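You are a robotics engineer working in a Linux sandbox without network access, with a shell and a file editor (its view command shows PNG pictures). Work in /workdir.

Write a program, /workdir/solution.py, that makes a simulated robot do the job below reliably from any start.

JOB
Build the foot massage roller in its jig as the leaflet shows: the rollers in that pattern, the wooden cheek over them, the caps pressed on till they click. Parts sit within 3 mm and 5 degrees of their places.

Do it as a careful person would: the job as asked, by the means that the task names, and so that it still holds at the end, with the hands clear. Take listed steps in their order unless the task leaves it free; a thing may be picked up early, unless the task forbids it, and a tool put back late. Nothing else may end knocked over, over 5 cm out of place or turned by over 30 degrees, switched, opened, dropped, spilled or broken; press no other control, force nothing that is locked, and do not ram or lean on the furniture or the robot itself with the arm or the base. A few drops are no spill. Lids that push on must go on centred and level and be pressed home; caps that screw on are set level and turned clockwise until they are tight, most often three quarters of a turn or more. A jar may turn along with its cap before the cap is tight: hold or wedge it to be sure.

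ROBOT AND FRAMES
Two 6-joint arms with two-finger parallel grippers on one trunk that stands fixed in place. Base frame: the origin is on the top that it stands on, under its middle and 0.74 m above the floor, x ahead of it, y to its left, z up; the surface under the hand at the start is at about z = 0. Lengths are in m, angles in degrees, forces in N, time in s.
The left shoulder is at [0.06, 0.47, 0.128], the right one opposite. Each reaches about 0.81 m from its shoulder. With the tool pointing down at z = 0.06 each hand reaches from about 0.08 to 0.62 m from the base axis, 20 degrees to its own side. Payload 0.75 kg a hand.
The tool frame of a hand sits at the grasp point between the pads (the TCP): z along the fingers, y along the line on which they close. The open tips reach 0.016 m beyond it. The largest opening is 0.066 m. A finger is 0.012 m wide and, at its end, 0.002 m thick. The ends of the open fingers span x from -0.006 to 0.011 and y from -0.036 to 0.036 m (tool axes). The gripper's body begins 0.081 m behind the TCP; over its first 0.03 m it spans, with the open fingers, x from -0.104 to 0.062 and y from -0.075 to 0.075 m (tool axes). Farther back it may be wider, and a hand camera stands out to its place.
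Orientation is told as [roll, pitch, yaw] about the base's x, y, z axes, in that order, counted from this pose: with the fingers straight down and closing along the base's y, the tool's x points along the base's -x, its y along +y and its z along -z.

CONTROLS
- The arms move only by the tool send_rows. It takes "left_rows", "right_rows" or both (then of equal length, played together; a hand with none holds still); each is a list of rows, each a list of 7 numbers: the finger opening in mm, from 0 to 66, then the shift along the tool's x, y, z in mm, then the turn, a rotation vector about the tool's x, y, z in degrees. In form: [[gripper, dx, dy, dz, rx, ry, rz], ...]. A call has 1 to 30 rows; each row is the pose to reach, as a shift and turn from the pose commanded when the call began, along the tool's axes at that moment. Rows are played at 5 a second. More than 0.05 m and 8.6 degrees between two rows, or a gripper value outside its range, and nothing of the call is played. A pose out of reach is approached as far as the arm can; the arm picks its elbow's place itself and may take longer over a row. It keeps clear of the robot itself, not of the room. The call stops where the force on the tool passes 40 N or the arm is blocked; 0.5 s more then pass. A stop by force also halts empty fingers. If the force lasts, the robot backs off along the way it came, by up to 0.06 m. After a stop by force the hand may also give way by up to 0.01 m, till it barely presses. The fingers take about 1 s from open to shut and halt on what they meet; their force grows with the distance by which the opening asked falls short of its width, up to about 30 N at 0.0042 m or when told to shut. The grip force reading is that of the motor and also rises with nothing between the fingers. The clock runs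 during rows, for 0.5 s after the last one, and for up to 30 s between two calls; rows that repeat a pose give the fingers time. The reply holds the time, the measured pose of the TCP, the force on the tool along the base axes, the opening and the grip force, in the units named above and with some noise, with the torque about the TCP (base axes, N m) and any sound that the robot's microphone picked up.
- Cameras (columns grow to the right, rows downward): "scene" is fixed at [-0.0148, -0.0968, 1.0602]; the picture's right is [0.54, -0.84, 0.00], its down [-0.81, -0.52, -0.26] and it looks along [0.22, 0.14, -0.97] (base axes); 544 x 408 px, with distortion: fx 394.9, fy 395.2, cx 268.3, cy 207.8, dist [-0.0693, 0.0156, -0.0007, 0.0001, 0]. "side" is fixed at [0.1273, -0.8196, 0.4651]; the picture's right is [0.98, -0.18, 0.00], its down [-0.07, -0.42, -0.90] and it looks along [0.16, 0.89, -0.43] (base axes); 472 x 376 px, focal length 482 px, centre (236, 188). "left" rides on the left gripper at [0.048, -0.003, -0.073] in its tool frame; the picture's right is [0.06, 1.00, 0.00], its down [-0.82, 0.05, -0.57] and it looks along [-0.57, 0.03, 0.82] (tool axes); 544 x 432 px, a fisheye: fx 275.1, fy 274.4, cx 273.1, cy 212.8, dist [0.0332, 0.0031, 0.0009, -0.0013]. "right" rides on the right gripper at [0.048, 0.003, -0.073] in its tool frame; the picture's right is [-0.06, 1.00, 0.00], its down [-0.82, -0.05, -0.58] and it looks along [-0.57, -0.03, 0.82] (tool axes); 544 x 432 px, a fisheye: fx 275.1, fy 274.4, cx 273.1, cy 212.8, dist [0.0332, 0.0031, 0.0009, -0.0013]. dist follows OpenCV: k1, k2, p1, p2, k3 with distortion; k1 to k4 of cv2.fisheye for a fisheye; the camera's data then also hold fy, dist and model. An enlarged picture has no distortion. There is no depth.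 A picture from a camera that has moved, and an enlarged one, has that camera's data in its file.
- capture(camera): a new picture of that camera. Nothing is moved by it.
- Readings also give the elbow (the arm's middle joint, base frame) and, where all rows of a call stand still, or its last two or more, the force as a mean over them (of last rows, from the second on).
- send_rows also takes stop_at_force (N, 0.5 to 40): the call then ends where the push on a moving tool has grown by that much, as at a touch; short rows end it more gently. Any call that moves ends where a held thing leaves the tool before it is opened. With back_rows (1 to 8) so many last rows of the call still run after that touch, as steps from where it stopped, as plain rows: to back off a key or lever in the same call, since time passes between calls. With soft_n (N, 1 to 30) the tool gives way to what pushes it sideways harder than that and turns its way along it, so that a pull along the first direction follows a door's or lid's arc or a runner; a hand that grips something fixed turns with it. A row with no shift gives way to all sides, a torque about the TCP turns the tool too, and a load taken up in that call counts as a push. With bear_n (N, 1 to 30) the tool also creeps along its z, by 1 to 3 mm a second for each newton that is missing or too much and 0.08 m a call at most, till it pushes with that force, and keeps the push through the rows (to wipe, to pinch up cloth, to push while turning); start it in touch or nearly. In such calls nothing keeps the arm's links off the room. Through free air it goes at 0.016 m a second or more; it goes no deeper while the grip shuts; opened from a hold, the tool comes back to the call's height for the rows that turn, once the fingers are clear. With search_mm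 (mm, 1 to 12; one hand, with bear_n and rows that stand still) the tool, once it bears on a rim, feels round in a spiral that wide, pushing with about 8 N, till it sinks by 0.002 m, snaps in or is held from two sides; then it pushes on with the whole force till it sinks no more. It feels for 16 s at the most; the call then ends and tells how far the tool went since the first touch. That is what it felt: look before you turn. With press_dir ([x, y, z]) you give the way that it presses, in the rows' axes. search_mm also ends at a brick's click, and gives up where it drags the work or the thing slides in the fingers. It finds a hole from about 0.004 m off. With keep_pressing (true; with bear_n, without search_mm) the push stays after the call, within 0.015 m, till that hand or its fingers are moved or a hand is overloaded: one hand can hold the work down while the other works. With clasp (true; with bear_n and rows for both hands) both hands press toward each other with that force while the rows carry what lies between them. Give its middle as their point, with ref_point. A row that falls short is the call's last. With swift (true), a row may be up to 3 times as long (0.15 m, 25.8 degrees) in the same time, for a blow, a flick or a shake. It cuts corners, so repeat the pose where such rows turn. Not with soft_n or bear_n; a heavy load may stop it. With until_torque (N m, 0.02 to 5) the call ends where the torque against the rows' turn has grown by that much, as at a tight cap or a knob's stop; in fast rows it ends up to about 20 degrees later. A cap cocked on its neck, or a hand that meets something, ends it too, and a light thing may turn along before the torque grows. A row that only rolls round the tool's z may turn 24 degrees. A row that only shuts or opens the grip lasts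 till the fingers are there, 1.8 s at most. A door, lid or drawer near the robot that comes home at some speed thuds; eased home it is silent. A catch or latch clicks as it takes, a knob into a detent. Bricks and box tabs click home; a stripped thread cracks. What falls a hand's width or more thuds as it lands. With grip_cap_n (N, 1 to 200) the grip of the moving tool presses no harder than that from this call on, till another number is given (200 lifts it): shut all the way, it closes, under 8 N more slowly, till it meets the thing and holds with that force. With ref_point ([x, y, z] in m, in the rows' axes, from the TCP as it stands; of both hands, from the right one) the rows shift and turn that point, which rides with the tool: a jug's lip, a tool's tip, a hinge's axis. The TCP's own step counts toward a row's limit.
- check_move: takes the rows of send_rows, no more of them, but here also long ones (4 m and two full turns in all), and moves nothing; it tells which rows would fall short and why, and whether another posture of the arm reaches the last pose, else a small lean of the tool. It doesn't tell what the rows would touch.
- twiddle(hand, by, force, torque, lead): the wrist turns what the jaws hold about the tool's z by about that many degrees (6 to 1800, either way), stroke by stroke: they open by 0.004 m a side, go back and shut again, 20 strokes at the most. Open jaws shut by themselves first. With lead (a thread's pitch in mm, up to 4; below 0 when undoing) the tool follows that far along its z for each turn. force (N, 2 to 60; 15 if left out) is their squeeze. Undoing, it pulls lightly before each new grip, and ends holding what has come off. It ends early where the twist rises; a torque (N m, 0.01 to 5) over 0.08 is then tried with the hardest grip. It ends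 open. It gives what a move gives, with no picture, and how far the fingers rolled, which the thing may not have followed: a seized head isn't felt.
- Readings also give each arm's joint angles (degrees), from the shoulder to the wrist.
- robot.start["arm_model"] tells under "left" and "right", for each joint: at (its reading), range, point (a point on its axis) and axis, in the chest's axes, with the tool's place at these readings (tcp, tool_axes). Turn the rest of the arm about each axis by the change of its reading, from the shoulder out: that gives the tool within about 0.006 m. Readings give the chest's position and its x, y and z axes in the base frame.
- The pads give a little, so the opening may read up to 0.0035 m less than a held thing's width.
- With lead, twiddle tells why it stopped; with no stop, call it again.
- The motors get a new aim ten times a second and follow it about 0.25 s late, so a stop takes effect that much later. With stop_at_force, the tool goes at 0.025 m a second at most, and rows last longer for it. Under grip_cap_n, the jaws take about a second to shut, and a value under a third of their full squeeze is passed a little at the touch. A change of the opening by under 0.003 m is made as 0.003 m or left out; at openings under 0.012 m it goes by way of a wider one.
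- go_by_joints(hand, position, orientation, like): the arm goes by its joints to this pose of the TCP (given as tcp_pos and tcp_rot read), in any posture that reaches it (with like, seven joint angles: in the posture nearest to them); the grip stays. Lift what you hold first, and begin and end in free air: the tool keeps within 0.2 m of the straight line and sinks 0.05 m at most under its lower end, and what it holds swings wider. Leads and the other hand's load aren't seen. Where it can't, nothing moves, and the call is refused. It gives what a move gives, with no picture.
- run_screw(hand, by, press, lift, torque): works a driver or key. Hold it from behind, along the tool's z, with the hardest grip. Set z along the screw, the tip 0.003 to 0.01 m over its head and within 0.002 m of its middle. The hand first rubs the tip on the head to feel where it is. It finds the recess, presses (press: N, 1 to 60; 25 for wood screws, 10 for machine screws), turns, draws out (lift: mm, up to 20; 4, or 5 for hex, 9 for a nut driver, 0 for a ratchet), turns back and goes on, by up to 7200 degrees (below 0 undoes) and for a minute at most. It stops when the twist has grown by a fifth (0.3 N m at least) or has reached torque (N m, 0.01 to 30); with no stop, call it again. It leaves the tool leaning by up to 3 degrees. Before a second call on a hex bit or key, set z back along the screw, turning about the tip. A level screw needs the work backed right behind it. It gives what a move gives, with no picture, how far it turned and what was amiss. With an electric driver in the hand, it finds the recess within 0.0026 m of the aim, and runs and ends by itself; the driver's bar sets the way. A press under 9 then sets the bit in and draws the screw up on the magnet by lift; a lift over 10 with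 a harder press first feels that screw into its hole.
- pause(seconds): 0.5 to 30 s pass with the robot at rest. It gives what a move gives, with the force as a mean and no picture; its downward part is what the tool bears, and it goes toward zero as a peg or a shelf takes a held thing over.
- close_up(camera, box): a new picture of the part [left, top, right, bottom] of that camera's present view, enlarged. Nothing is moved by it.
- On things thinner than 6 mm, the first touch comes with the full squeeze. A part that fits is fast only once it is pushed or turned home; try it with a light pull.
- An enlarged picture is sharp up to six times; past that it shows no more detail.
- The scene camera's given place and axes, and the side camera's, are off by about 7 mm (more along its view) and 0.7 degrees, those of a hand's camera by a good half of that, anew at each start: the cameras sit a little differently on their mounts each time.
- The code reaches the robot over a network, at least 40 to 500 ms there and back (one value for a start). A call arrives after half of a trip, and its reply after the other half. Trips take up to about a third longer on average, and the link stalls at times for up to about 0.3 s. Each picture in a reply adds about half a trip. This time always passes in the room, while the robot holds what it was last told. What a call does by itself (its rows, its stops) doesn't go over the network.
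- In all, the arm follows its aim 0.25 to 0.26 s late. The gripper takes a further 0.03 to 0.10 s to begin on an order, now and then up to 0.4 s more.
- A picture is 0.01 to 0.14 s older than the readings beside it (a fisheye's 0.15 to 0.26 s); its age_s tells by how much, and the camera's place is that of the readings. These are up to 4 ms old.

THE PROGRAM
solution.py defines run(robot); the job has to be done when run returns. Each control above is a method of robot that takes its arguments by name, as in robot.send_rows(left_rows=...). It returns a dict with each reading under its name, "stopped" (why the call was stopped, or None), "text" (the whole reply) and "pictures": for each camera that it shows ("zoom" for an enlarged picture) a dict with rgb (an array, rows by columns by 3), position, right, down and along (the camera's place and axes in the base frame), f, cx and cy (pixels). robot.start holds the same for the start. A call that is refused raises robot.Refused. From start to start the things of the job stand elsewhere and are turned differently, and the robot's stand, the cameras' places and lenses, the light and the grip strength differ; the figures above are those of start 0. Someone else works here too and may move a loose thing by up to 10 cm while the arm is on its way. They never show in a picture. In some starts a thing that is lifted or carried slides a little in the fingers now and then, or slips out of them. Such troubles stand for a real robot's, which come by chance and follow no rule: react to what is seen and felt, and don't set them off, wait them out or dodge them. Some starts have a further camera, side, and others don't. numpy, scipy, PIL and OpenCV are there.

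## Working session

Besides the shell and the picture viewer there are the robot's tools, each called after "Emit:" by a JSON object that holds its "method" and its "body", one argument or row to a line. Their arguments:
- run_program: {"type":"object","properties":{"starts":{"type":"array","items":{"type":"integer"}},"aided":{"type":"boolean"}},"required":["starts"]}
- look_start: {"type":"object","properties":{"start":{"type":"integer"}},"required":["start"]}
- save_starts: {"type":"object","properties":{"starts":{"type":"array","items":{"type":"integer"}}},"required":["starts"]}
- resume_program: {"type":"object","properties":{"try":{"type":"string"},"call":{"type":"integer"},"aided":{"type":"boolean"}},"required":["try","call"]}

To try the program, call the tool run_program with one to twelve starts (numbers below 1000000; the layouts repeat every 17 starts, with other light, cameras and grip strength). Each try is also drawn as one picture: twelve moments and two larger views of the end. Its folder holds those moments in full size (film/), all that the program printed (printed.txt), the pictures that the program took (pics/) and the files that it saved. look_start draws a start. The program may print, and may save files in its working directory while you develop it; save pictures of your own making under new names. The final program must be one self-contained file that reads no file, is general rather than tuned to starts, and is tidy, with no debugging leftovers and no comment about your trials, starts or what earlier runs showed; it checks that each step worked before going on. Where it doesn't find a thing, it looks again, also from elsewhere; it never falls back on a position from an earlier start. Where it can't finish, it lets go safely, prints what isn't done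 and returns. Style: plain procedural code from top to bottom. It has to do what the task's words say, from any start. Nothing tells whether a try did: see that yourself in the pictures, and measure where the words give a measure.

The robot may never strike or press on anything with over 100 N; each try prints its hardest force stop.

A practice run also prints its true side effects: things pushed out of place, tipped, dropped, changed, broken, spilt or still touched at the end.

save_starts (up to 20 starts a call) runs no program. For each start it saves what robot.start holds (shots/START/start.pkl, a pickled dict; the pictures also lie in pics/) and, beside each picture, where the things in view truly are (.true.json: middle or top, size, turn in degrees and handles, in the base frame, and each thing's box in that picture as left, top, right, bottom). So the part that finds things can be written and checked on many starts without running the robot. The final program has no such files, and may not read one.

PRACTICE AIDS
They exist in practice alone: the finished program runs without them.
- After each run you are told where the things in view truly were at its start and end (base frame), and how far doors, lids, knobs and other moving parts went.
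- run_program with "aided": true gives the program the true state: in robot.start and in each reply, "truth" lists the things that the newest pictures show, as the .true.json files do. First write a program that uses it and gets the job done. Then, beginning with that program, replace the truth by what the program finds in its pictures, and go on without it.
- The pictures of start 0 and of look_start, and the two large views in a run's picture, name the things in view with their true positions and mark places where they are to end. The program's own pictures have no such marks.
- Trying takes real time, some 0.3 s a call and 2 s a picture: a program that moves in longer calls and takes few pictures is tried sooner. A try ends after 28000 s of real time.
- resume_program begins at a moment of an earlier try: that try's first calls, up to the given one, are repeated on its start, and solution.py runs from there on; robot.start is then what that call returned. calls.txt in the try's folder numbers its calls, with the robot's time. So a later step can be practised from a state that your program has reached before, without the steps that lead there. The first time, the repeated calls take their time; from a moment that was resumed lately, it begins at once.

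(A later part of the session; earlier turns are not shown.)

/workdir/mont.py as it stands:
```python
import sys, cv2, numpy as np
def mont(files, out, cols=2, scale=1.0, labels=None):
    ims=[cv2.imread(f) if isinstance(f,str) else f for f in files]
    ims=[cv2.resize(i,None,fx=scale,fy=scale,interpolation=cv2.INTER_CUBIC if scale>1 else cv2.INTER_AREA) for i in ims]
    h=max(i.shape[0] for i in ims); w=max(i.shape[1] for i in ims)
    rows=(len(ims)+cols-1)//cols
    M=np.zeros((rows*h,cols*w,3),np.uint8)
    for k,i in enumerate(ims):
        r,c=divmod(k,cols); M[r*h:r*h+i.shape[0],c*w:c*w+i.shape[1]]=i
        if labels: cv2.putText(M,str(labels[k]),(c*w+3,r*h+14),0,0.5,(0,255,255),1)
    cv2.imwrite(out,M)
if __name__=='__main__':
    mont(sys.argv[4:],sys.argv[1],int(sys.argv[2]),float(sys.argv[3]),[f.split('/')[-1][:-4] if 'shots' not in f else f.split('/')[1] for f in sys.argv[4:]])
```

View /workdir/v/b.png

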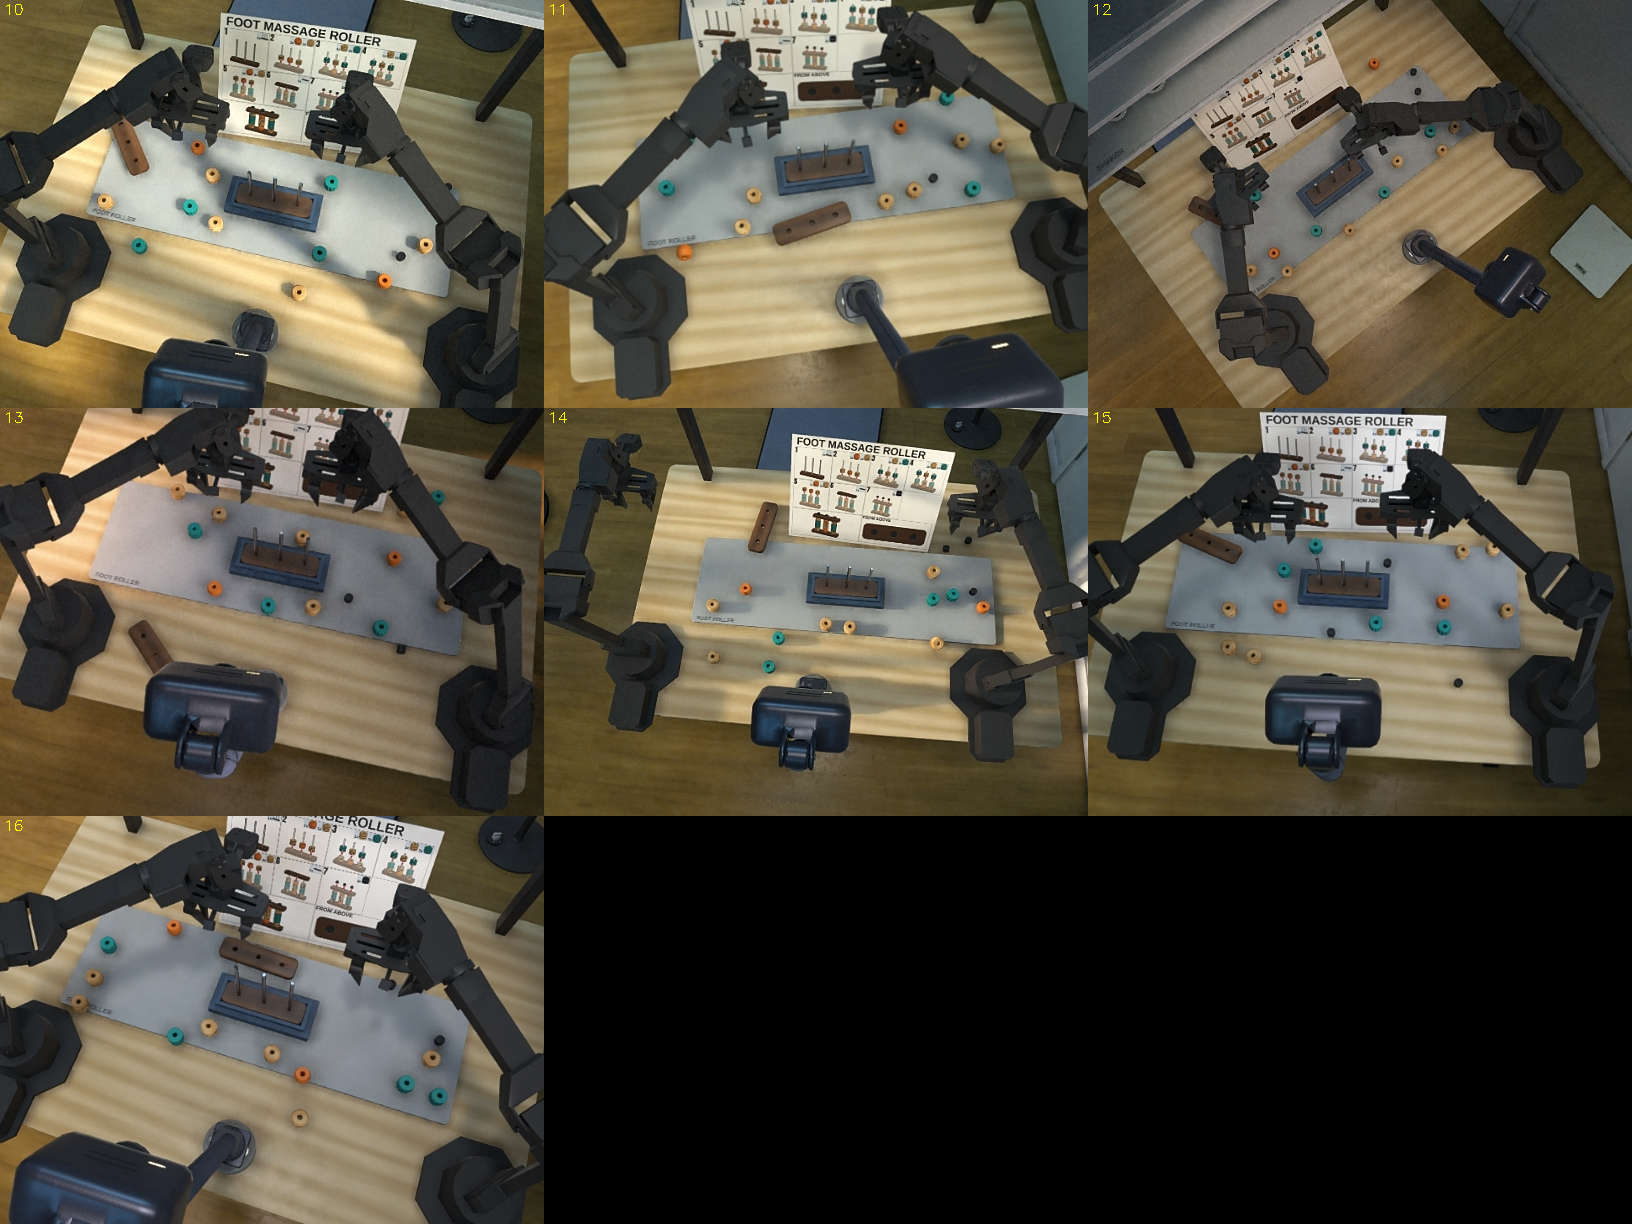

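View /workdir/v/c.png

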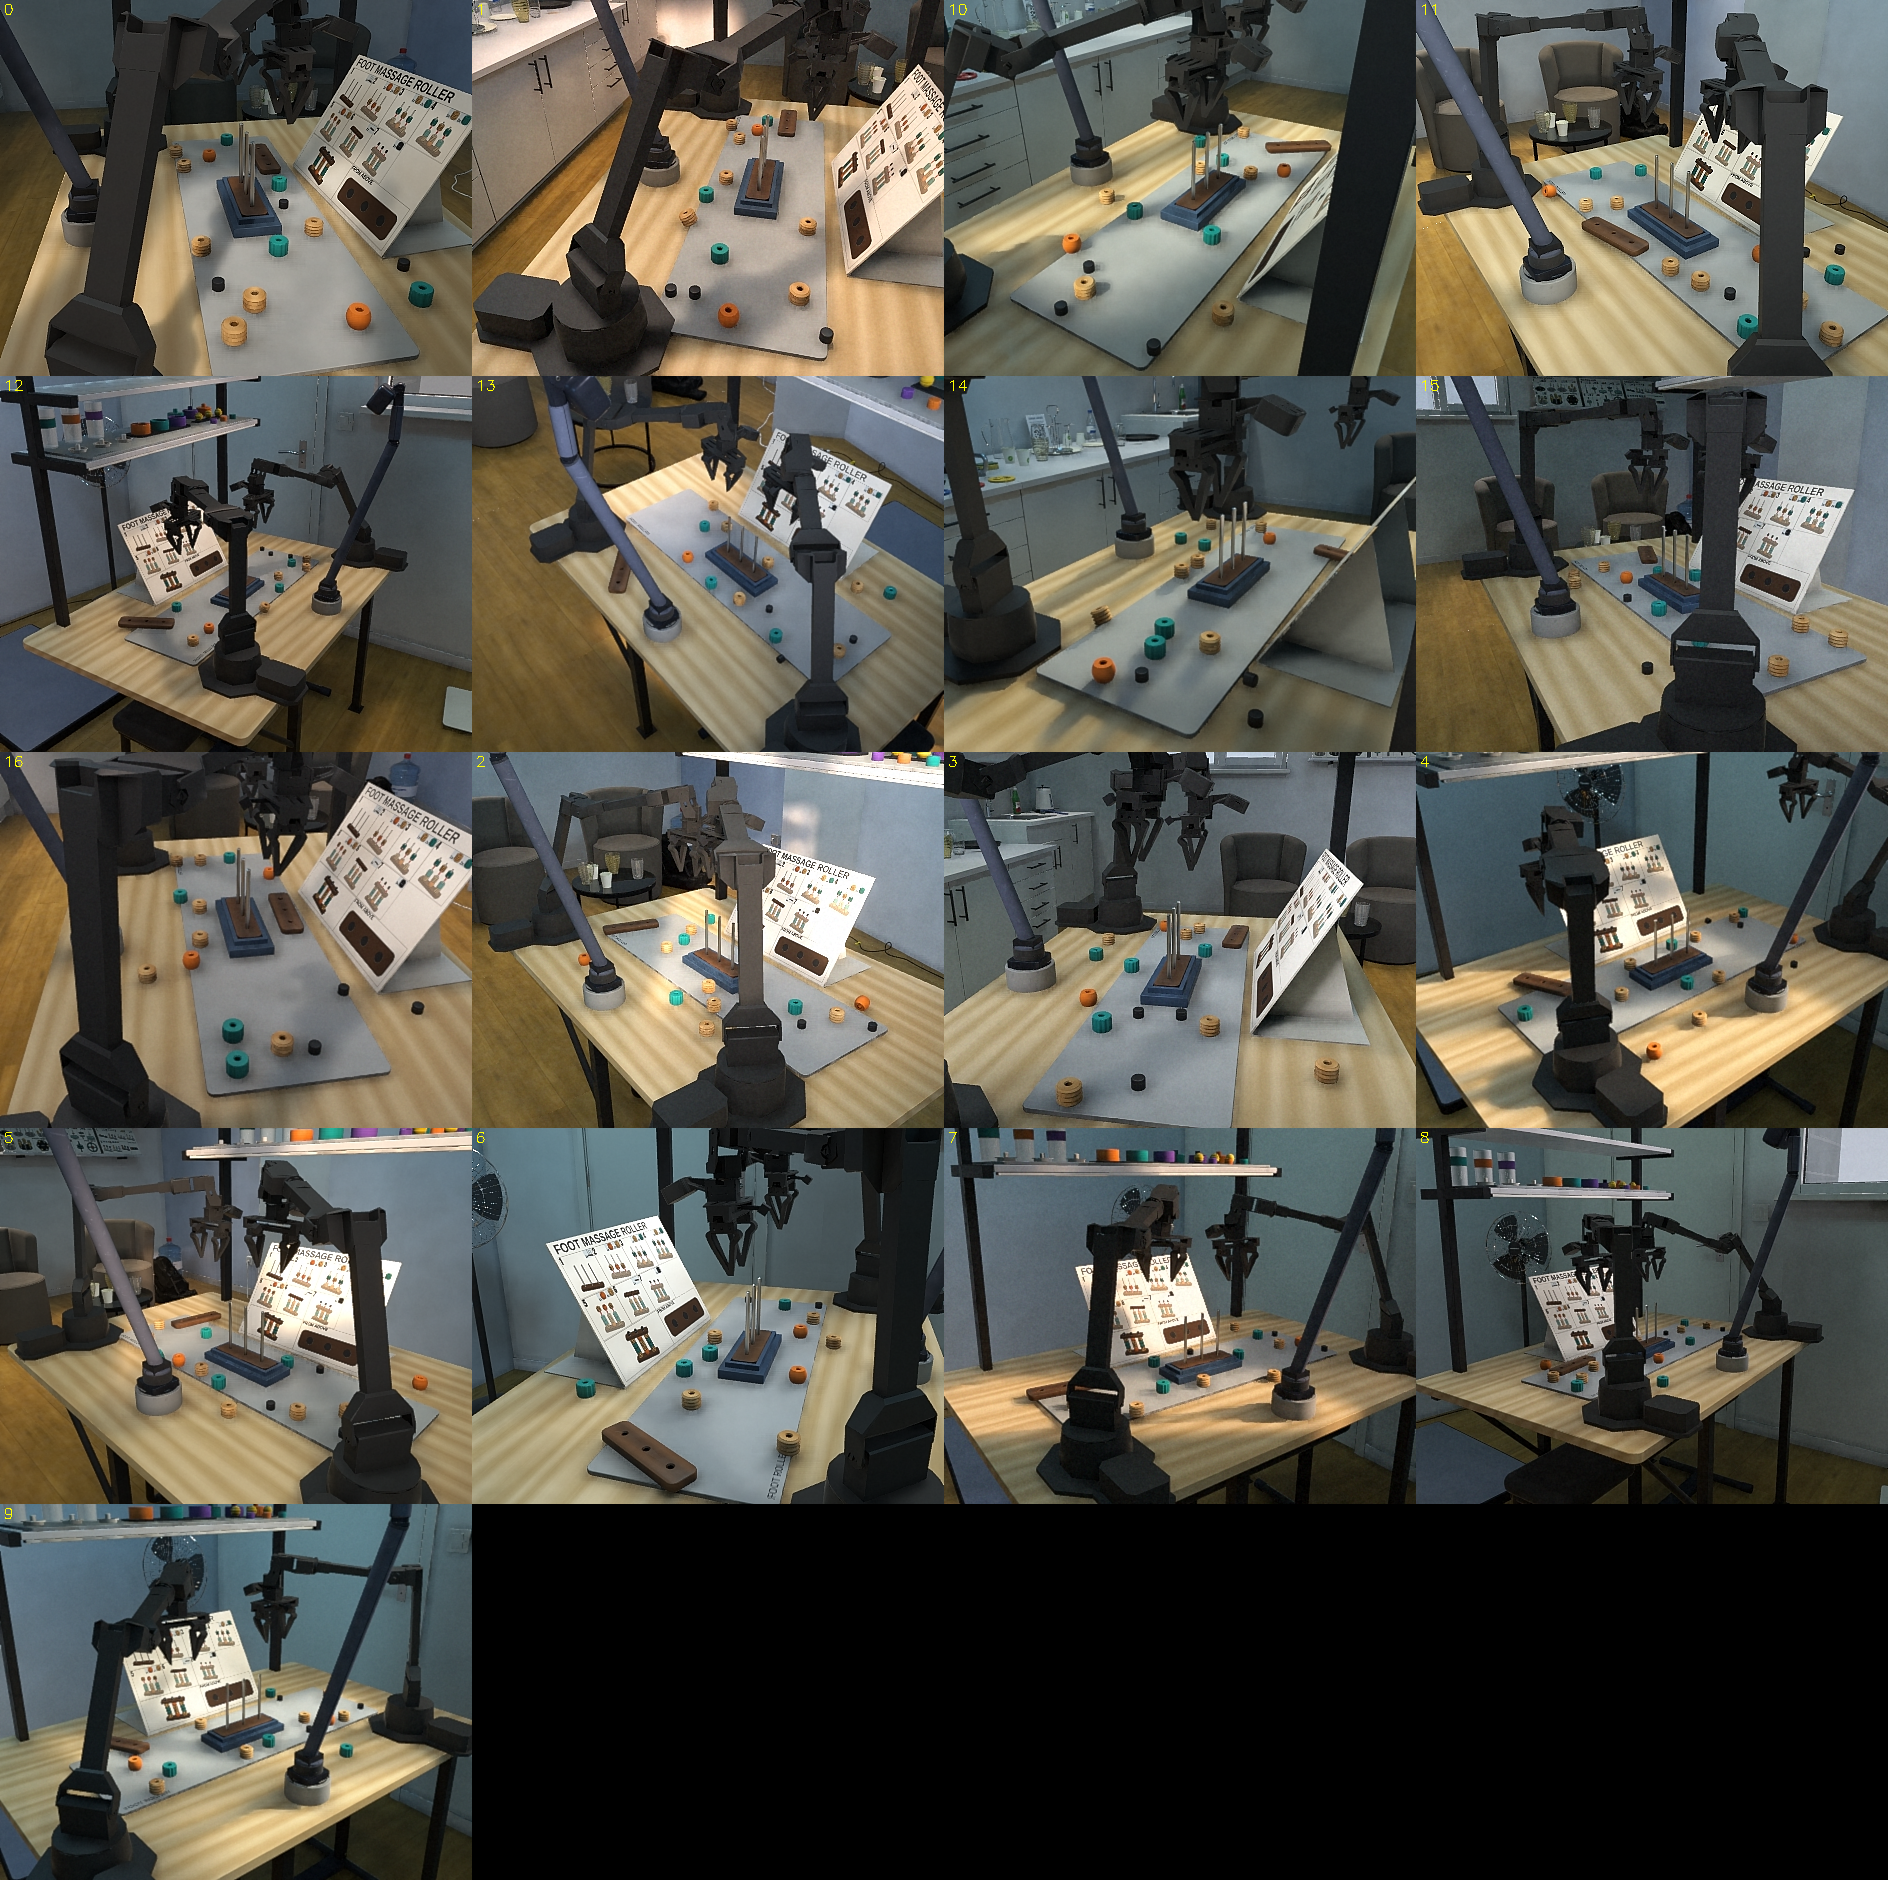

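```bash
cd /workdir
cat > solution.py <<'E'
import numpy as np, cv2, time, pickle
def run(robot):
    print([k for k in dir(robot) if not k.startswith('_')])
    def show(r):
        print(r['text']); print([k for k in r], list(r.get('pictures',{})))
    t=time.time()
    r=robot.send_rows(left_rows=[[66,0,20*i,0,0,0,0] for i in range(1,11)],right_rows=[[66,0,-20*i,0,0,0,0] for i in range(1,11)]); show(r); print(time.time()-t)
    r=robot.pause(seconds=1); show(r)
    r=robot.capture(camera='scene'); show(r)
    r=robot.close_up(camera='scene',box=[255,10,455,160]); show(r); print({k:(v if k!='rgb' else v.shape) for k,v in r['pictures']['zoom'].items()})
    r=robot.close_up(camera='scene',box=[245,150,336,218]); print({k:(v if k!='rgb' else v.shape) for k,v in r['pictures']['zoom'].items()})
    r=robot.close_up(camera='side',box=[200,115,300,245]); print({k:(v if k!='rgb' else v.shape) for k,v in r['pictures']['zoom'].items()})
    r=robot.close_up(camera='side',box=[290,50,472,260]); print({k:(v if k!='rgb' else v.shape) for k,v in r['pictures']['zoom'].items()})
    r=robot.close_up(camera='right',box=[172,112,372,312]); print({k:(v if k!='rgb' else v.shape) for k,v in r['pictures']['zoom'].items()})
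    r=robot.close_up(camera='right',box=[100,0,300,160]); print({k:(v if k!='rgb' else v.shape) for k,v in r['pictures']['zoom'].items()})
    r=robot.check_move(right_rows=[[66,0,0,100,0,0,90],[66,-500,0,100,0,0,90]]); print(r)
    print(time.time()-t)
E
```

```text
(no output)
```

Emit:
{"method": "run_program", "body": {
  "starts": [0],
  "aided": true
}}

```text
start 0: the program ran to its end; ended at 5 s after 10 calls; force stops 0; side effects: none; picture: runs/002_start0/film.png
truly, at the start (base frame, m): ridged wooden roller middle [0.193, 0.246, 0.021], turned 169.0 degrees; orange barrel roller middle [0.385, -0.331, 0.021], turned 146.0 degrees; ridged wooden roller middle [0.403, -0.086, 0.021], turned 88.0 degrees; teal fluted roller middle [0.322, 0.409, 0.021], turned 41.0 degrees; ridged wooden roller middle [0.212, -0.329, 0.021], turned -18.0 degrees; teal fluted roller middle [0.389, 0.108, 0.021], turned 102.0 degrees; teal fluted roller middle [0.501, -0.293, 0.013], turned -8.0 degrees; ridged wooden roller middle [0.18, 0.344, 0.021], turned 8.0 degrees; teal fluted roller middle [0.323, -0.137, 0.021], turned -171.0 degrees; ridged wooden roller middle [0.252, -0.271, 0.021], turned 108.0 degrees; orange barrel roller middle [0.26, 0.301, 0.021], turned -43.0 degrees; ridged wooden roller middle [0.193, -0.114, 0.021], turned -110.0 degrees; dark wooden cheek middle [0.392, 0.275, 0.015], turned -90.0 degrees; black end cap middle [0.517, -0.21, 0.008], turned 14.0 degrees; black end cap middle [0.376, 0.023, 0.016], turned -5.0 degrees; black end cap middle [0.207, -0.218, 0.016], turned -144.0 degrees
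truly, at the end (base frame, m): ridged wooden roller middle [0.193, 0.246, 0.021], turned 169.0 degrees; orange barrel roller middle [0.385, -0.331, 0.021], turned 146.0 degrees; ridged wooden roller middle [0.403, -0.086, 0.021], turned 88.0 degrees; teal fluted roller middle [0.322, 0.409, 0.021], turned 41.0 degrees; ridged wooden roller middle [0.212, -0.329, 0.021], turned -18.0 degrees; teal fluted roller middle [0.389, 0.108, 0.021], turned 102.0 degrees; teal fluted roller middle [0.501, -0.293, 0.013], turned -8.0 degrees; ridged wooden roller middle [0.18, 0.344, 0.021], turned 8.0 degrees; teal fluted roller middle [0.323, -0.137, 0.021], turned -171.0 degrees; ridged wooden roller middle [0.252, -0.271, 0.021], turned 108.0 degrees; orange barrel roller middle [0.26, 0.301, 0.021], turned -43.0 degrees; ridged wooden roller middle [0.193, -0.114, 0.021], turned -110.0 degrees; dark wooden cheek middle [0.392, 0.275, 0.015], turned -90.0 degrees; black end cap middle [0.517, -0.21, 0.008], turned 14.0 degrees; black end cap middle [0.376, 0.023, 0.016], turned -5.0 degrees; black end cap middle [0.207, -0.218, 0.016], turned -144.0 degrees
lear posture reaches the last pose from here)', 'truth': [{'name': 'ridged wooden roller', 'centre': [0.193, 0.246, 0.021], 'size': [0.034, 0.034, 0.026], 'yaw': 169.0, 'tilt': 0, 'foot_top_z': [0.008, 0.034]}, {'name': 'orange barrel roller', 'centre': [0.385, -0.331, 0.021], 'size': [0.034, 0.034, 0.026], 'yaw': 146.0, 'tilt': 0, 'foot_top_z': [0.008, 0.034]}, {'name': 'ridged wooden roller', 'centre': [0.403, -0.086, 0.021], 'size': [0.034, 0.034, 0.026], 'yaw': 88.0, 'tilt': 0, 'foot_top_z': [0.008, 0.034]}, {'name': 'teal fluted roller', 'centre': [0.322, 0.409, 0.021], 'size': [0.034, 0.034, 0.026], 'yaw': 41.0, 'tilt':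 0, 'foot_top_z': [0.008, 0.034]}, {'name': 'ridged wooden roller', 'centre': [0.212, -0.329, 0.021], 'size': [0.034, 0.034, 0.026], 'yaw': -18.0, 'tilt': 0, 'foot_top_z': [0.008, 0.034]}, {'name': 'teal fluted roller', 'centre': [0.389, 0.108, 0.021], 'size': [0.034, 0.034, 0.026], 'yaw': 102.0, 'tilt': 0, 'foot_top_z': [0.008, 0.034]}, {'name': 'teal fluted roller', 'centre': [0.501, -0.293, 0.013], 'size': [0.034, 0.034, 0.026], 'yaw': -8.0, 'tilt': 0, 'foot_top_z': [0.0, 0.026]}, {'name': 'ridged wooden roller', 'centre': [0.18, 0.344, 0.021], 'size': [0.034, 0.034, 0.026], 'yaw': 8.0, 'tilt': 0, 'foot_top_z': [0.008, 0.034]}, {'name': 'teal fluted roller', 'centre': [0.323, -0.137, 0.021], 'size': [0.034, 0.034, 0.026], 'yaw': -171.0, 'tilt': 0, 'foot_top_z': [0.008, 0.034]}, {'name': 'ridged wooden roller', 'centre': [0.252, -0.271, 0.021], 'size': [0.034, 0.034, 0.026], 'yaw': 108.0, 'tilt': 0, 'foot_top_z': [0.008, 0.034]}, {'name': 'orange barrel roller', 'centre': [0.26, 0.301, 0.021], 'size': [0.034, 0.034, 0.026], 'yaw': -43.0, 'tilt': 0, 'foot_top_z': [0.008, 0.034]}, {'name': 'ridged wooden roller', 'centre': [0.193, -0.114, 0.021], 'size': [0.034, 0.034, 0.026], 'yaw': -110.0, 'tilt': 0, 'foot_top_z': [0.008, 0.034]}, {'name': 'dark wooden cheek', 'centre': [0.392, 0.275, 0.015], 'size': [0.176, 0.05, 0.014], 'yaw': -90.0, 'tilt': 0, 'foot_top_z': [0.008, 0.022]}, {'name': 'black end cap', 'centre': [0.517, -0.21, 0.008], 'size': [0.02, 0.02, 0.016], 'yaw': 14.0, 'tilt': 0, 'foot_top_z': [0.0, 0.016]}, {'name': 'black end cap', 'centre': [0.376, 0.023, 0.016], 'size': [0.02, 0.02, 0.016], 'yaw': -5.0, 'tilt': 0, 'foot_top_z': [0.008, 0.024]}, {'name': 'black end cap', 'centre': [0.207, -0.218, 0.016], 'size': [0.02, 0.02, 0.016], 'yaw': -144.0, 'tilt': 0,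 'foot_top_z': [0.008, 0.024]}], 'pictures': {}}
12.79811978340149
```

```bash
cd /workdir; ls -R runs/002_start0; cat runs/002_start0/calls.txt | cut -c1-200; cut -c1-700 runs/002_start0/printed.txt
```

```text
runs/002_start0:
calls.txt
film
film.png
pics
printed.txt
solution.py

runs/002_start0/film:
00_0s.png
01_0s.png
02_0s.png
03_4s.png
04_4s.png
05_4s.png
06_4s.png
07_4s.png
08_4s.png
09_5s.png
10_5s.png
11_5s.png

runs/002_start0/pics:
000_left.json
000_left.png
000_right.json
000_right.png
000_scene.json
000_scene.png
000_side.json
000_side.png
003_scene.json
003_scene.png
004_zoom.json
004_zoom.png
005_zoom.json
005_zoom.png
006_zoom.json
006_zoom.png
007_zoom.json
007_zoom.png
008_zoom.json
008_zoom.png
009_zoom.json
009_zoom.png
1 2.6 s send_rows
2 4.1 s pause
3 4.2 s capture
4 4.3 s close_up
5 4.4 s close_up
6 4.4 s close_up
7 4.5 s close_up
8 4.6 s close_up
9 4.7 s close_up
10 4.8 s check_move
['Refused', 'start']
t: 2.6
left_tcp_pos: [0.3092, 0.3746, 0.2532]
left_tcp_rot: [0.1, 0.7, -0.3]
left_wrist_force: [6.8, -2.8, 4.2]
left_ft_torque: [-0.14, -0.19, 0.02]
left_finger_gap: 0.066
left_gripper_force: 0.1
left_joint angles: [20.9, -16.8, 0.0, 102.9, 0.1, 94.6, 20.6]
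left_elbow: [0.0321, 0.481, 0.4319]
right_tcp_pos: [0.3431, -0.293, 0.2473]
right_tcp_rot: [-0.6, 1.1, 0.2]
right_wrist_force: [6.7, 4.2, 3.7]
right_ft_torque: [-0.15, 0.15, -0.01]
right_finger_gap: 0.066
right_gripper_force: 0.0
right_joint angles: [31.9, -4.0, 0.0, 91.0, 0.2, 94.2, 31.6]
right_elbow: [0.0927, -0.4502, 0.4311]
left joints allow a turn about the tool's z of: [190.0, -150.0]
right joints allow a turn about the tool's z of: [140.0, -200.0]
chest position: [-0.0, -0.0001, 0.1279]
chest axes: [[1.0, 0.0, 0.0], [0.0, 1.0, 0.0], [0.0, 0.0, 1.0]]
['stopped', 'text', 't', 'left_tcp_pos', 'left_tcp_rot', 'left_wrist_force', 'left_ft_torque', 'left_finger_gap', 'left_gripper_force', 'left_joint angles', 'left_elbow', 'right_tcp_pos', 'right_tcp_rot', 'right_wrist_force', 'right_ft_torque', 'right_finger_gap', 'right_gripper_force', 'right_joint angles', 'right_elbow', "left joints allow a turn about the tool's z of", "right joints allow a turn about the tool's z of", 'chest position', 'chest axes', 'truth', 'pictures'] []
2.845738172531128
t: 4.1
left_tcp_pos: [0.3089, 0.3747, 0.253]
left_tcp_rot: [0.2, 0.7, -0.3]
left_wrist_force: [6.7, -2.7, 3.0]
left_mean force: [6.24, -2.54, 2.72]
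left_ft_torque: [-0.1, -0.17, 0.02]
left_finger_gap: 0.066
left_gripper_force: 0.1
left_joint angles: [20.9, -16.9, 0.0, 103.0, 0.1, 94.7, 20.5]
left_elbow: [0.0321, 0.481, 0.4319]
right_tcp_pos: [0.3426, -0.2933, 0.2469]
right_tcp_rot: [-0.6, 1.2, 0.2]
right_wrist_force: [5.8, 4.0, 4.0]
right_mean force: [6.82, 4.5, 3.73]
right_ft_torque: [-0.16, 0.15, -0.04]
right_finger_gap: 0.066
right_gripper_force: 0.2
right_joint angles: [31.9, -4.0, 0.0, 91.2, 0.2, 94.2, 31.6]
right_elbow: [0.0923, -0.4501, 0.4309]
chest position: [-0.0, -0.0001, 0.1279]
chest axes: [[1.0, 0.0, 0.0], [0.0, 1.0, 0.0], [0.0, 0.0, 1.0]]
['stopped', 'text', 't', 'left_tcp_pos', 'left_tcp_rot', 'left_wrist_force', 'left_mean force', 'left_ft_torque', 'left_finger_gap', 'left_gripper_force', 'left_joint angles', 'left_elbow', 'right_tcp_pos', 'right_tcp_rot', 'right_wrist_force', 'right_mean force', 'right_ft_torque', 'right_finger_gap', 'right_gripper_force', 'right_joint angles', 'right_elbow', 'chest position', 'chest axes', 'truth', 'pictures'] []
taken
['stopped', 'text', 'taken', 'truth', 'pictures'] ['scene']
2.63 times; it has an f, cx and cy of its own
['stopped', 'text', '2.63 times; it has an f, cx and cy of its own', 'truth', 'pictures'] ['zoom']
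{'position': array([-0.0148, -0.0968,  1.0602]), 'right': array([ 0.5401, -0.8416,  0.    ]), 'down': array([-0.813 , -0.5218, -0.2582]), 'along': array([ 0.2173,  0.1395, -0.9661]), 'f': 1037.4, 'cx': 36.9, 'cy': 534.9, 'age_s': 0.133, 'rgb': (410, 544, 3)}
{'position': array([-0.0148, -0.0968,  1.0602]), 'right': array([ 0.5401, -0.8416,  0.    ]), 'down': array([-0.813 , -0.5218, -0.2582]), 'along': array([ 0.2173,  0.1395, -0.9661]), 'f': 2352.4, 'cx': 139.1, 'cy': 346.7, 'age_s': 0.124, 'rgb': (410, 544, 3)}
{'position': array([ 0.1273, -0.8196,  0.4651]), 'right': array([ 0.9845, -0.1752,  0.    ]), 'down': array([-0.0749, -0.4208, -0.9041]), 'along': array([ 0.1584,  0.8901, -0.4274]), 'f': 1393.7, 'cx': 195.5, 'cy': 211.1, 'age_s': 0.127, 'rgb': (376, 472, 3)}
{'position': array([ 0.1273, -0.8196,  0.4651]), 'right': array([ 0.9845, -0.1752,  0.    ]), 'down': array([-0.0749, -0.4208, -0.9041]), 'along': array([ 0.1584,  0.8901, -0.4274]), 'f': 862.7, 'cx': 49.4, 'cy': 247.1, 'age_s': 0.13, 'rgb': (376, 472, 3)}
{'position': array([ 0.2961, -0.2903,  0.3205]), 'right': array([ 0.0543,  0.9985, -0.0109]), 'down': array([ 0.8286, -0.039 ,  0.5585]), 'along': array([ 0.5572, -0.0394, -0.8294]), 'f': 685.8, 'cx': 274.9, 'cy': 274.2, 'age_s': 0.177, 'rgb': (544, 544, 3)}
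{'position': array([ 0.2961, -0.2904,  0.3205]), 'right': array([ 0.0543,  0.9985, -0.0109]), 'down': array([ 0.8286, -0.039 ,  0.5585]), 'along': array([ 0.5572, -0.0394, -0.8294]), 'f': 526.9, 'cx': 480.3, 'cy': 619.3, 'age_s': 0.167, 'rgb': (544, 544, 3)}
{'stopped': None, 'text': 'right hand would fall short: row 2 (row 2: the arm is stretched; short by 0.246 m and 0.0 degrees; no clear posture reaches the last pose from here)', 'right hand would fall short': 'row 2 (row 2: the arm is stretched; short by 0.246 m and 0.0 degrees; no clear posture reaches the last pose from here)', 'truth': [{'name': 'ridged wooden roller', 'centre': [0.193, 0.246, 0.021], 'size': [0.034, 0.034, 0.026], 'yaw': 169.0, 'tilt': 0, 'foot_top_z': [0.008, 0.034]}, {'name': 'orange barrel roller', 'centre': [0.385, -0.331, 0.021], 'size': [0.034, 0.034, 0.026], 'yaw': 146.0, 'tilt': 0, 'foot_top_z': [0.008, 0.034]}, {'name': 'ridged wooden roller', 'centre': [0.403, 
12.79811978340149
```

```bash
cd /workdir; python3 mont.py v/a.png 3 1 runs/002_start0/pics/00{4,5,6,7,8,9}_zoom.png
```

```text
(no output)
```

View /workdir/v/a.png

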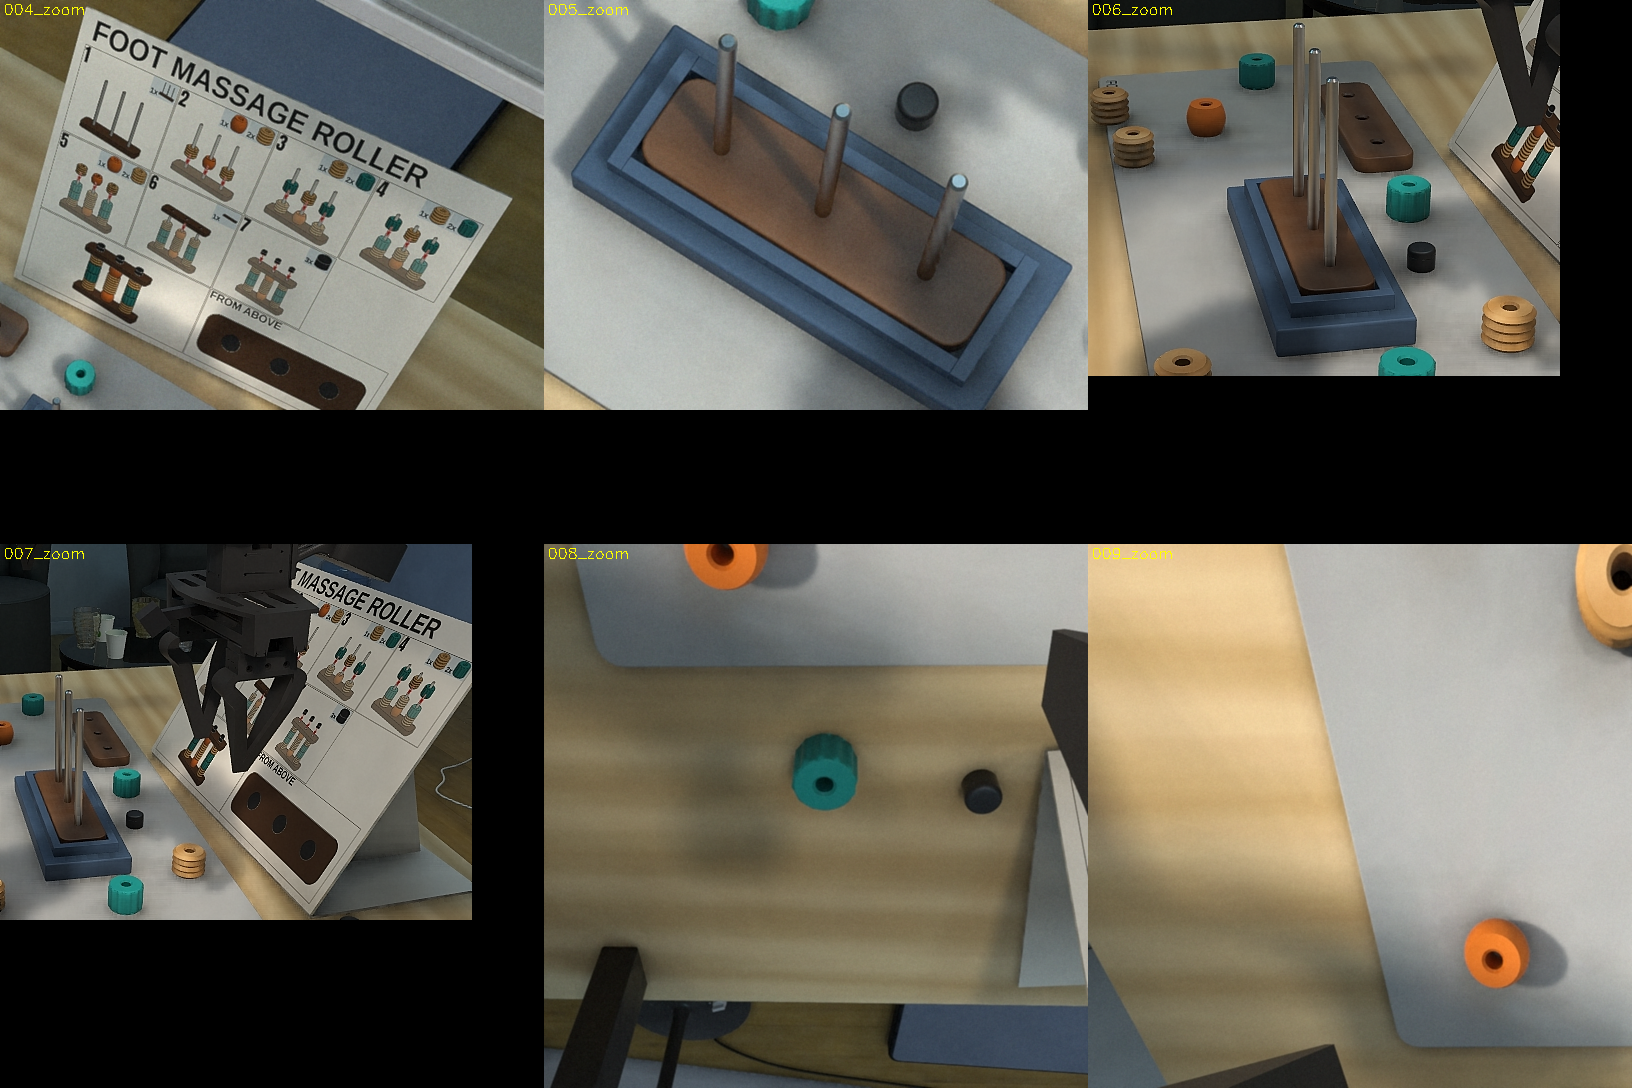

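```bash
cd /workdir; cat > lib0.py <<'E'
import numpy as np, cv2, time, pickle
from scipy.spatial.transform import Rotation as Rot
DOWN=np.diag([-1.,1.,-1.])
J6=[0,1,3,4,5,6]
def rotv(v): return cv2.Rodrigues(np.asarray(v,float))[0]
def logr(R): return Rot.from_matrix(R).as_rotvec()
def pose(R,p):
    T=np.eye(4); T[:3,:3]=R; T[:3,3]=p; return T
def rpy(r,p,y): return Rot.from_euler('xyz',[r,p,y],degrees=True).as_matrix()@DOWN
def read_pose(r,h): return pose(rpy(*r[h+'_tcp_rot']),r[h+'_tcp_pos'])
class Log:
    def __init__(s,robot): s.r=robot; s.L=[('start',{},robot.start)]; s.start=robot.start; s.Refused=robot.Refused
    def __getattr__(s,n):
        def f(**k):
            r=getattr(s.r,n)(**k); s.L.append((n,k,r)); return r
        return f
    def save(s):
        L=[(n,k,{a:({c:{x:y for x,y in p.items() if x!='rgb'} for c,p in b.items()} if a=='pictures' else b) for a,b in r.items()}) for n,k,r in s.L]
        pickle.dump(L,open('log.pkl','wb'))
CMD={};LAST={}
def rows_to(h,Ts,g):
    out=[]
    for T in Ts:
        D=np.linalg.inv(CMD[h])@T
        out.append([float(g),*map(float,D[:3,3]*1000),*map(float,np.degrees(logr(D[:3,:3])))])
    return out
def interp(A,B,step=0.04,ang=8):
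    w=logr(A[:3,:3].T@B[:3,:3]); d=B[:3,3]-A[:3,3]
    n=int(max(1,np.ceil(np.linalg.norm(d)/step),np.ceil(np.degrees(np.linalg.norm(w))/ang)))
    return [pose(A[:3,:3]@rotv(w*i/n),A[:3,3]+d*i/n) for i in range(1,n+1)]
def play(robot,h,Ts,g=66,**k):
    for i in range(0,len(Ts),30):
        r=robot.send_rows(**{h+'_rows':rows_to(h,Ts[i:i+30],g)},**k); CMD[h]=Ts[i:i+30][-1].copy()
        if r['stopped']: print('stopped',r['stopped']); break
    LAST.update(r); LAST['cmd']=CMD[h]
    robot.L[-1][2]['cmd']=(h,CMD[h].copy())
    return r
def go(robot,h,T,g=66,**k): return play(robot,h,interp(CMD[h],T),g,**k)
def init(robot):
    for h in('left','right'):
        m=robot.start['arm_model'][h]
        R=Rot.from_matrix(np.array(m['tool_axes']).T).as_matrix()
        CMD[h]=read_pose(robot.start,h)
def err(r,h,T):
    M=read_pose(r,h); return np.round((M[:3,3]-T[:3,3])*1000,1),np.round(np.degrees(logr(M[:3,:3]@T[:3,:3].T)),1)
E
cat > exp.py <<'E'
def run(robot):
    robot=Log(robot); init(robot)
    np.set_printoptions(suppress=True,linewidth=200)
    go(robot,'left',pose(rpy(0,0,0),[0.3,0.47,0.25]))
    h='right'
    T0=pose(rpy(0,0,45),[0.30,-0.03,0.21])
    r=go(robot,h,T0); print(err(r,h,T0),r[h+'_wrist_force'])
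    for ax in range(3):
        for d in [2,4,6,8,10,12,14,12,10,8,6,4,2,0,-2,-4,-6,-8,-6,-4,-2,0]:
            T=T0.copy(); T[ax,3]+=d/1000
            r=play(robot,h,[T]); print(ax,d,*err(r,h,T0),r[h+'_wrist_force'],r[h+'_joint angles'])
    r=robot.pause(seconds=3); print('pause',*err(r,h,T0),r[h+'_wrist_force'])
    for k,(x,y,z,yaw,pit) in enumerate([(0.30,-0.03,0.21,45,0),(0.30,0.0,0.21,90,0),(0.30,0.0,0.21,0,0),(0.30,0.05,0.20,45,0),(0.33,-0.05,0.25,45,0),(0.33,0.0,0.28,45,20),(0.27,-0.12,0.15,90,0),(0.27,-0.12,0.25,90,-20),(0.36,0.0,0.22,0,0),(0.33,0.0,0.22,-45,0),(0.30,0.0,0.25,135,0),(0.30,-0.03,0.21,45,0)]):
        T=pose(rpy(0,pit,yaw),[x,y,z])
        if z<0.2: go(robot,h,pose(rpy(0,pit,yaw),[x,y,0.22]))
        r=go(robot,h,T); print(k,*err(r,h,T),r[h+'_wrist_force'])
        robot.capture(camera='right')
        if k in(1,2):
            robot.close_up(camera='side',box=[190,10,330,150])
    for yaw in (0,90):
        for g in (66,0):
            T=pose(rpy(0,0,yaw),[0.27,-0.25,0.12])
            go(robot,h,pose(rpy(0,0,yaw),[0.27,-0.25,0.22]),g); go(robot,h,T,g)
            robot.capture(camera='side')
            robot.close_up(camera='side',box=[160,20,400,260])
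            robot.capture(camera='right')
    robot.save()
E
cat lib0.py exp.py > solution.py
```

```text
(no output)
```

Emit:
{"method": "run_program", "body": {
  "starts": [0],
  "aided": true
}}

```text
start 0: the program ran to its end; ended at 98 s after 116 calls; force stops 0; side effects: none; picture: runs/003_start0/film.png
truly, at the start (base frame, m): ridged wooden roller middle [0.193, 0.246, 0.021], turned 169.0 degrees; orange barrel roller middle [0.385, -0.331, 0.021], turned 146.0 degrees; ridged wooden roller middle [0.403, -0.086, 0.021], turned 88.0 degrees; teal fluted roller middle [0.322, 0.409, 0.021], turned 41.0 degrees; ridged wooden roller middle [0.212, -0.329, 0.021], turned -18.0 degrees; teal fluted roller middle [0.389, 0.108, 0.021], turned 102.0 degrees; teal fluted roller middle [0.501, -0.293, 0.013], turned -8.0 degrees; ridged wooden roller middle [0.18, 0.344, 0.021], turned 8.0 degrees; teal fluted roller middle [0.323, -0.137, 0.021], turned -171.0 degrees; ridged wooden roller middle [0.252, -0.271, 0.021], turned 108.0 degrees; orange barrel roller middle [0.26, 0.301, 0.021], turned -43.0 degrees; ridged wooden roller middle [0.193, -0.114, 0.021], turned -110.0 degrees; dark wooden cheek middle [0.392, 0.275, 0.015], turned -90.0 degrees; black end cap middle [0.517, -0.21, 0.008], turned 14.0 degrees; black end cap middle [0.376, 0.023, 0.016], turned -5.0 degrees; black end cap middle [0.207, -0.218, 0.016], turned -144.0 degrees
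truly, at the end (base frame, m): ridged wooden roller middle [0.193, 0.246, 0.021], turned 169.0 degrees; orange barrel roller middle [0.385, -0.331, 0.021], turned 146.0 degrees; ridged wooden roller middle [0.403, -0.086, 0.021], turned 88.0 degrees; teal fluted roller middle [0.322, 0.409, 0.021], turned 41.0 degrees; ridged wooden roller middle [0.212, -0.329, 0.021], turned -18.0 degrees; teal fluted roller middle [0.389, 0.108, 0.021], turned 102.0 degrees; teal fluted roller middle [0.501, -0.293, 0.013], turned -8.0 degrees; ridged wooden roller middle [0.18, 0.344, 0.021], turned 8.0 degrees; teal fluted roller middle [0.323, -0.137, 0.021], turned -171.0 degrees; ridged wooden roller middle [0.252, -0.271, 0.021], turned 108.0 degrees; orange barrel roller middle [0.26, 0.301, 0.021], turned -43.0 degrees; ridged wooden roller middle [0.193, -0.114, 0.021], turned -110.0 degrees; dark wooden cheek middle [0.392, 0.275, 0.015], turned -90.0 degrees; black end cap middle [0.517, -0.21, 0.008], turned 14.0 degrees; black end cap middle [0.376, 0.023, 0.016], turned -5.0 degrees; black end cap middle [0.207, -0.218, 0.016], turned -144.0 degrees
 [-6.3, -11.4, -6.6] [61.5, 31.6, 0.0, 45.2, -0.3, 103.1, 16.5]
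2 12 [-0.2 -1.5 13.7] [-0.1 -0.4 -0.2] [-5.4, -11.1, -5.9] [61.5, 31.7, 0.0, 44.6, -0.3, 103.7, 16.5]
2 14 [-0.1 -0.9 16. ] [-0.  -0.4 -0.2] [-6.3, -12.3, -6.2] [61.5, 31.9, 0.0, 43.7, -0.3, 104.2, 16.5]
2 12 [ 0.1 -0.6 16. ] [ 0.1 -0.5 -0.2] [3.1, 4.6, 3.2] [61.5, 31.9, 0.0, 43.6, -0.3, 104.2, 16.5]
2 10 [ 0.1 -0.4 13. ] [-0.1 -0.4 -0.2] [1.6, 2.7, 2.8] [61.5, 31.9, 0.0, 44.2, -0.3, 103.7, 16.5]
2 8 [0.4 0.3 9.6] [-0.1 -0.4 -0.2] [3.1, 6.1, 4.2] [61.5, 32.0, 0.0, 44.9, -0.3, 103.1, 16.5]
2 6 [0.6 0.4 6.6] [-0.3 -0.3 -0.2] [3.5, 6.3, 4.6] [61.5, 32.0, 0.0, 45.5, -0.3, 102.7, 16.5]
2 4 [0.5 0.5 2. ] [-0.4 -0.1 -0.2] [5.4, 9.2, 6.0] [61.5, 31.9, 0.0, 46.4, -0.4, 102.0, 16.5]
2 2 [0.8 1.  1.6] [-0.4 -0.2 -0.2] [4.9, 7.8, 4.4] [61.5, 31.9, 0.0, 46.5, -0.4, 101.8, 16.5]
2 0 [ 0.8  1.  -3.1] [-0.6 -0.1 -0.2] [5.9, 10.7, 4.4] [61.5, 31.9, 0.0, 47.4, -0.4, 101.2, 16.5]
2 -2 [ 1.1  1.2 -4.2] [-0.6 -0.1 -0.1] [5.3, 9.1, 4.2] [61.5, 31.9, 0.0, 47.6, -0.4, 100.9, 16.5]
2 -4 [ 1.   1.4 -8.7] [-0.7  0.  -0.1] [6.8, 11.6, 3.8] [61.5, 31.9, 0.0, 48.5, -0.4, 100.2, 16.5]
2 -6 [ 1.1  1.9 -9.8] [-0.6 -0.1 -0.1] [5.4, 10.3, 3.4] [61.5, 31.9, 0.0, 48.8, -0.4, 99.9, 16.5]
2 -8 [  1.3   1.7 -13.2] [-0.7  0.  -0.1] [5.8, 10.9, 4.4] [61.5, 31.9, 0.0, 49.5, -0.4, 99.3, 16.5]
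2 -6 [  1.3   1.7 -13.2] [-0.7  0.  -0.1] [3.5, 4.0, -0.4] [61.5, 31.9, 0.0, 49.5, -0.4, 99.3, 16.5]
2 -4 [  0.8   1.2 -10.2] [-0.7  0.  -0.2] [-3.0, -4.5, -4.1] [61.5, 31.8, 0.0, 48.9, -0.4, 99.9, 16.6]
2 -2 [ 0.8  1.  -6.7] [-0.6 -0.1 -0.2] [-2.7, -6.8, -5.7] [61.5, 31.8, 0.0, 48.3, -0.4, 100.4, 16.6]
2 0 [ 0.8  0.9 -6.4] [-0.6 -0.1 -0.2] [0.7, 2.7, -1.3] [61.5, 31.8, 0.0, 48.3, -0.4, 100.5, 16.6]
pause [ 1.   1.1 -6.2] [-0.6 -0.1 -0.2] [2.1, 2.8, -0.5]
0 [ 0.9  1.1 -6.1] [-0.6 -0.1 -0.2] [1.1, 2.4, -0.1]
1 [ 0.8 -1.1  1.4] [-0.  -0.3 -0.5] [-7.3, -13.9, -5.9]
2 [1.  0.4 3.2] [ 0.1 -0.4  0.4] [-7.9, -13.7, -6.4]
3 [  2.7 -41.6  10.4] [  0.2  -0.1 -36.7] [-2.6, -6.2, -0.5]
4 [-64.5 -34.8   1.3] [ -0.5  -0.  -36.2] [5.0, 10.2, 6.0]
5 [-46.3 -64.7  -1.7] [  3.4  -6.7 -36. ] [-7.5, -11.2, -6.7]
6 [-88.7  -0.7 -11.6] [  3.9  -6.3 -36. ] [-0.2, -0.4, 2.4]
7 [-99.8  -7.1 -20.8] [  2.7  -6.3 -36. ] [0.5, 6.6, 2.8]
8 [-46.1 -82.3   2.6] [  3.2  -6.4 -35.6] [-5.1, -7.7, -4.1]
9 [-38.  -65.9  -0.3] [  3.3  -6.3 -36.1] [-4.7, -8.6, -4.6]
10 [-36.5 -48.4  -4.1] [  3.1  -6.4 -36.3] [-2.3, -7.6, -4.7]
11 [-47.2 -38.4 -12.4] [  2.5  -6.3 -36.2] [3.8, 10.6, 2.5]
```

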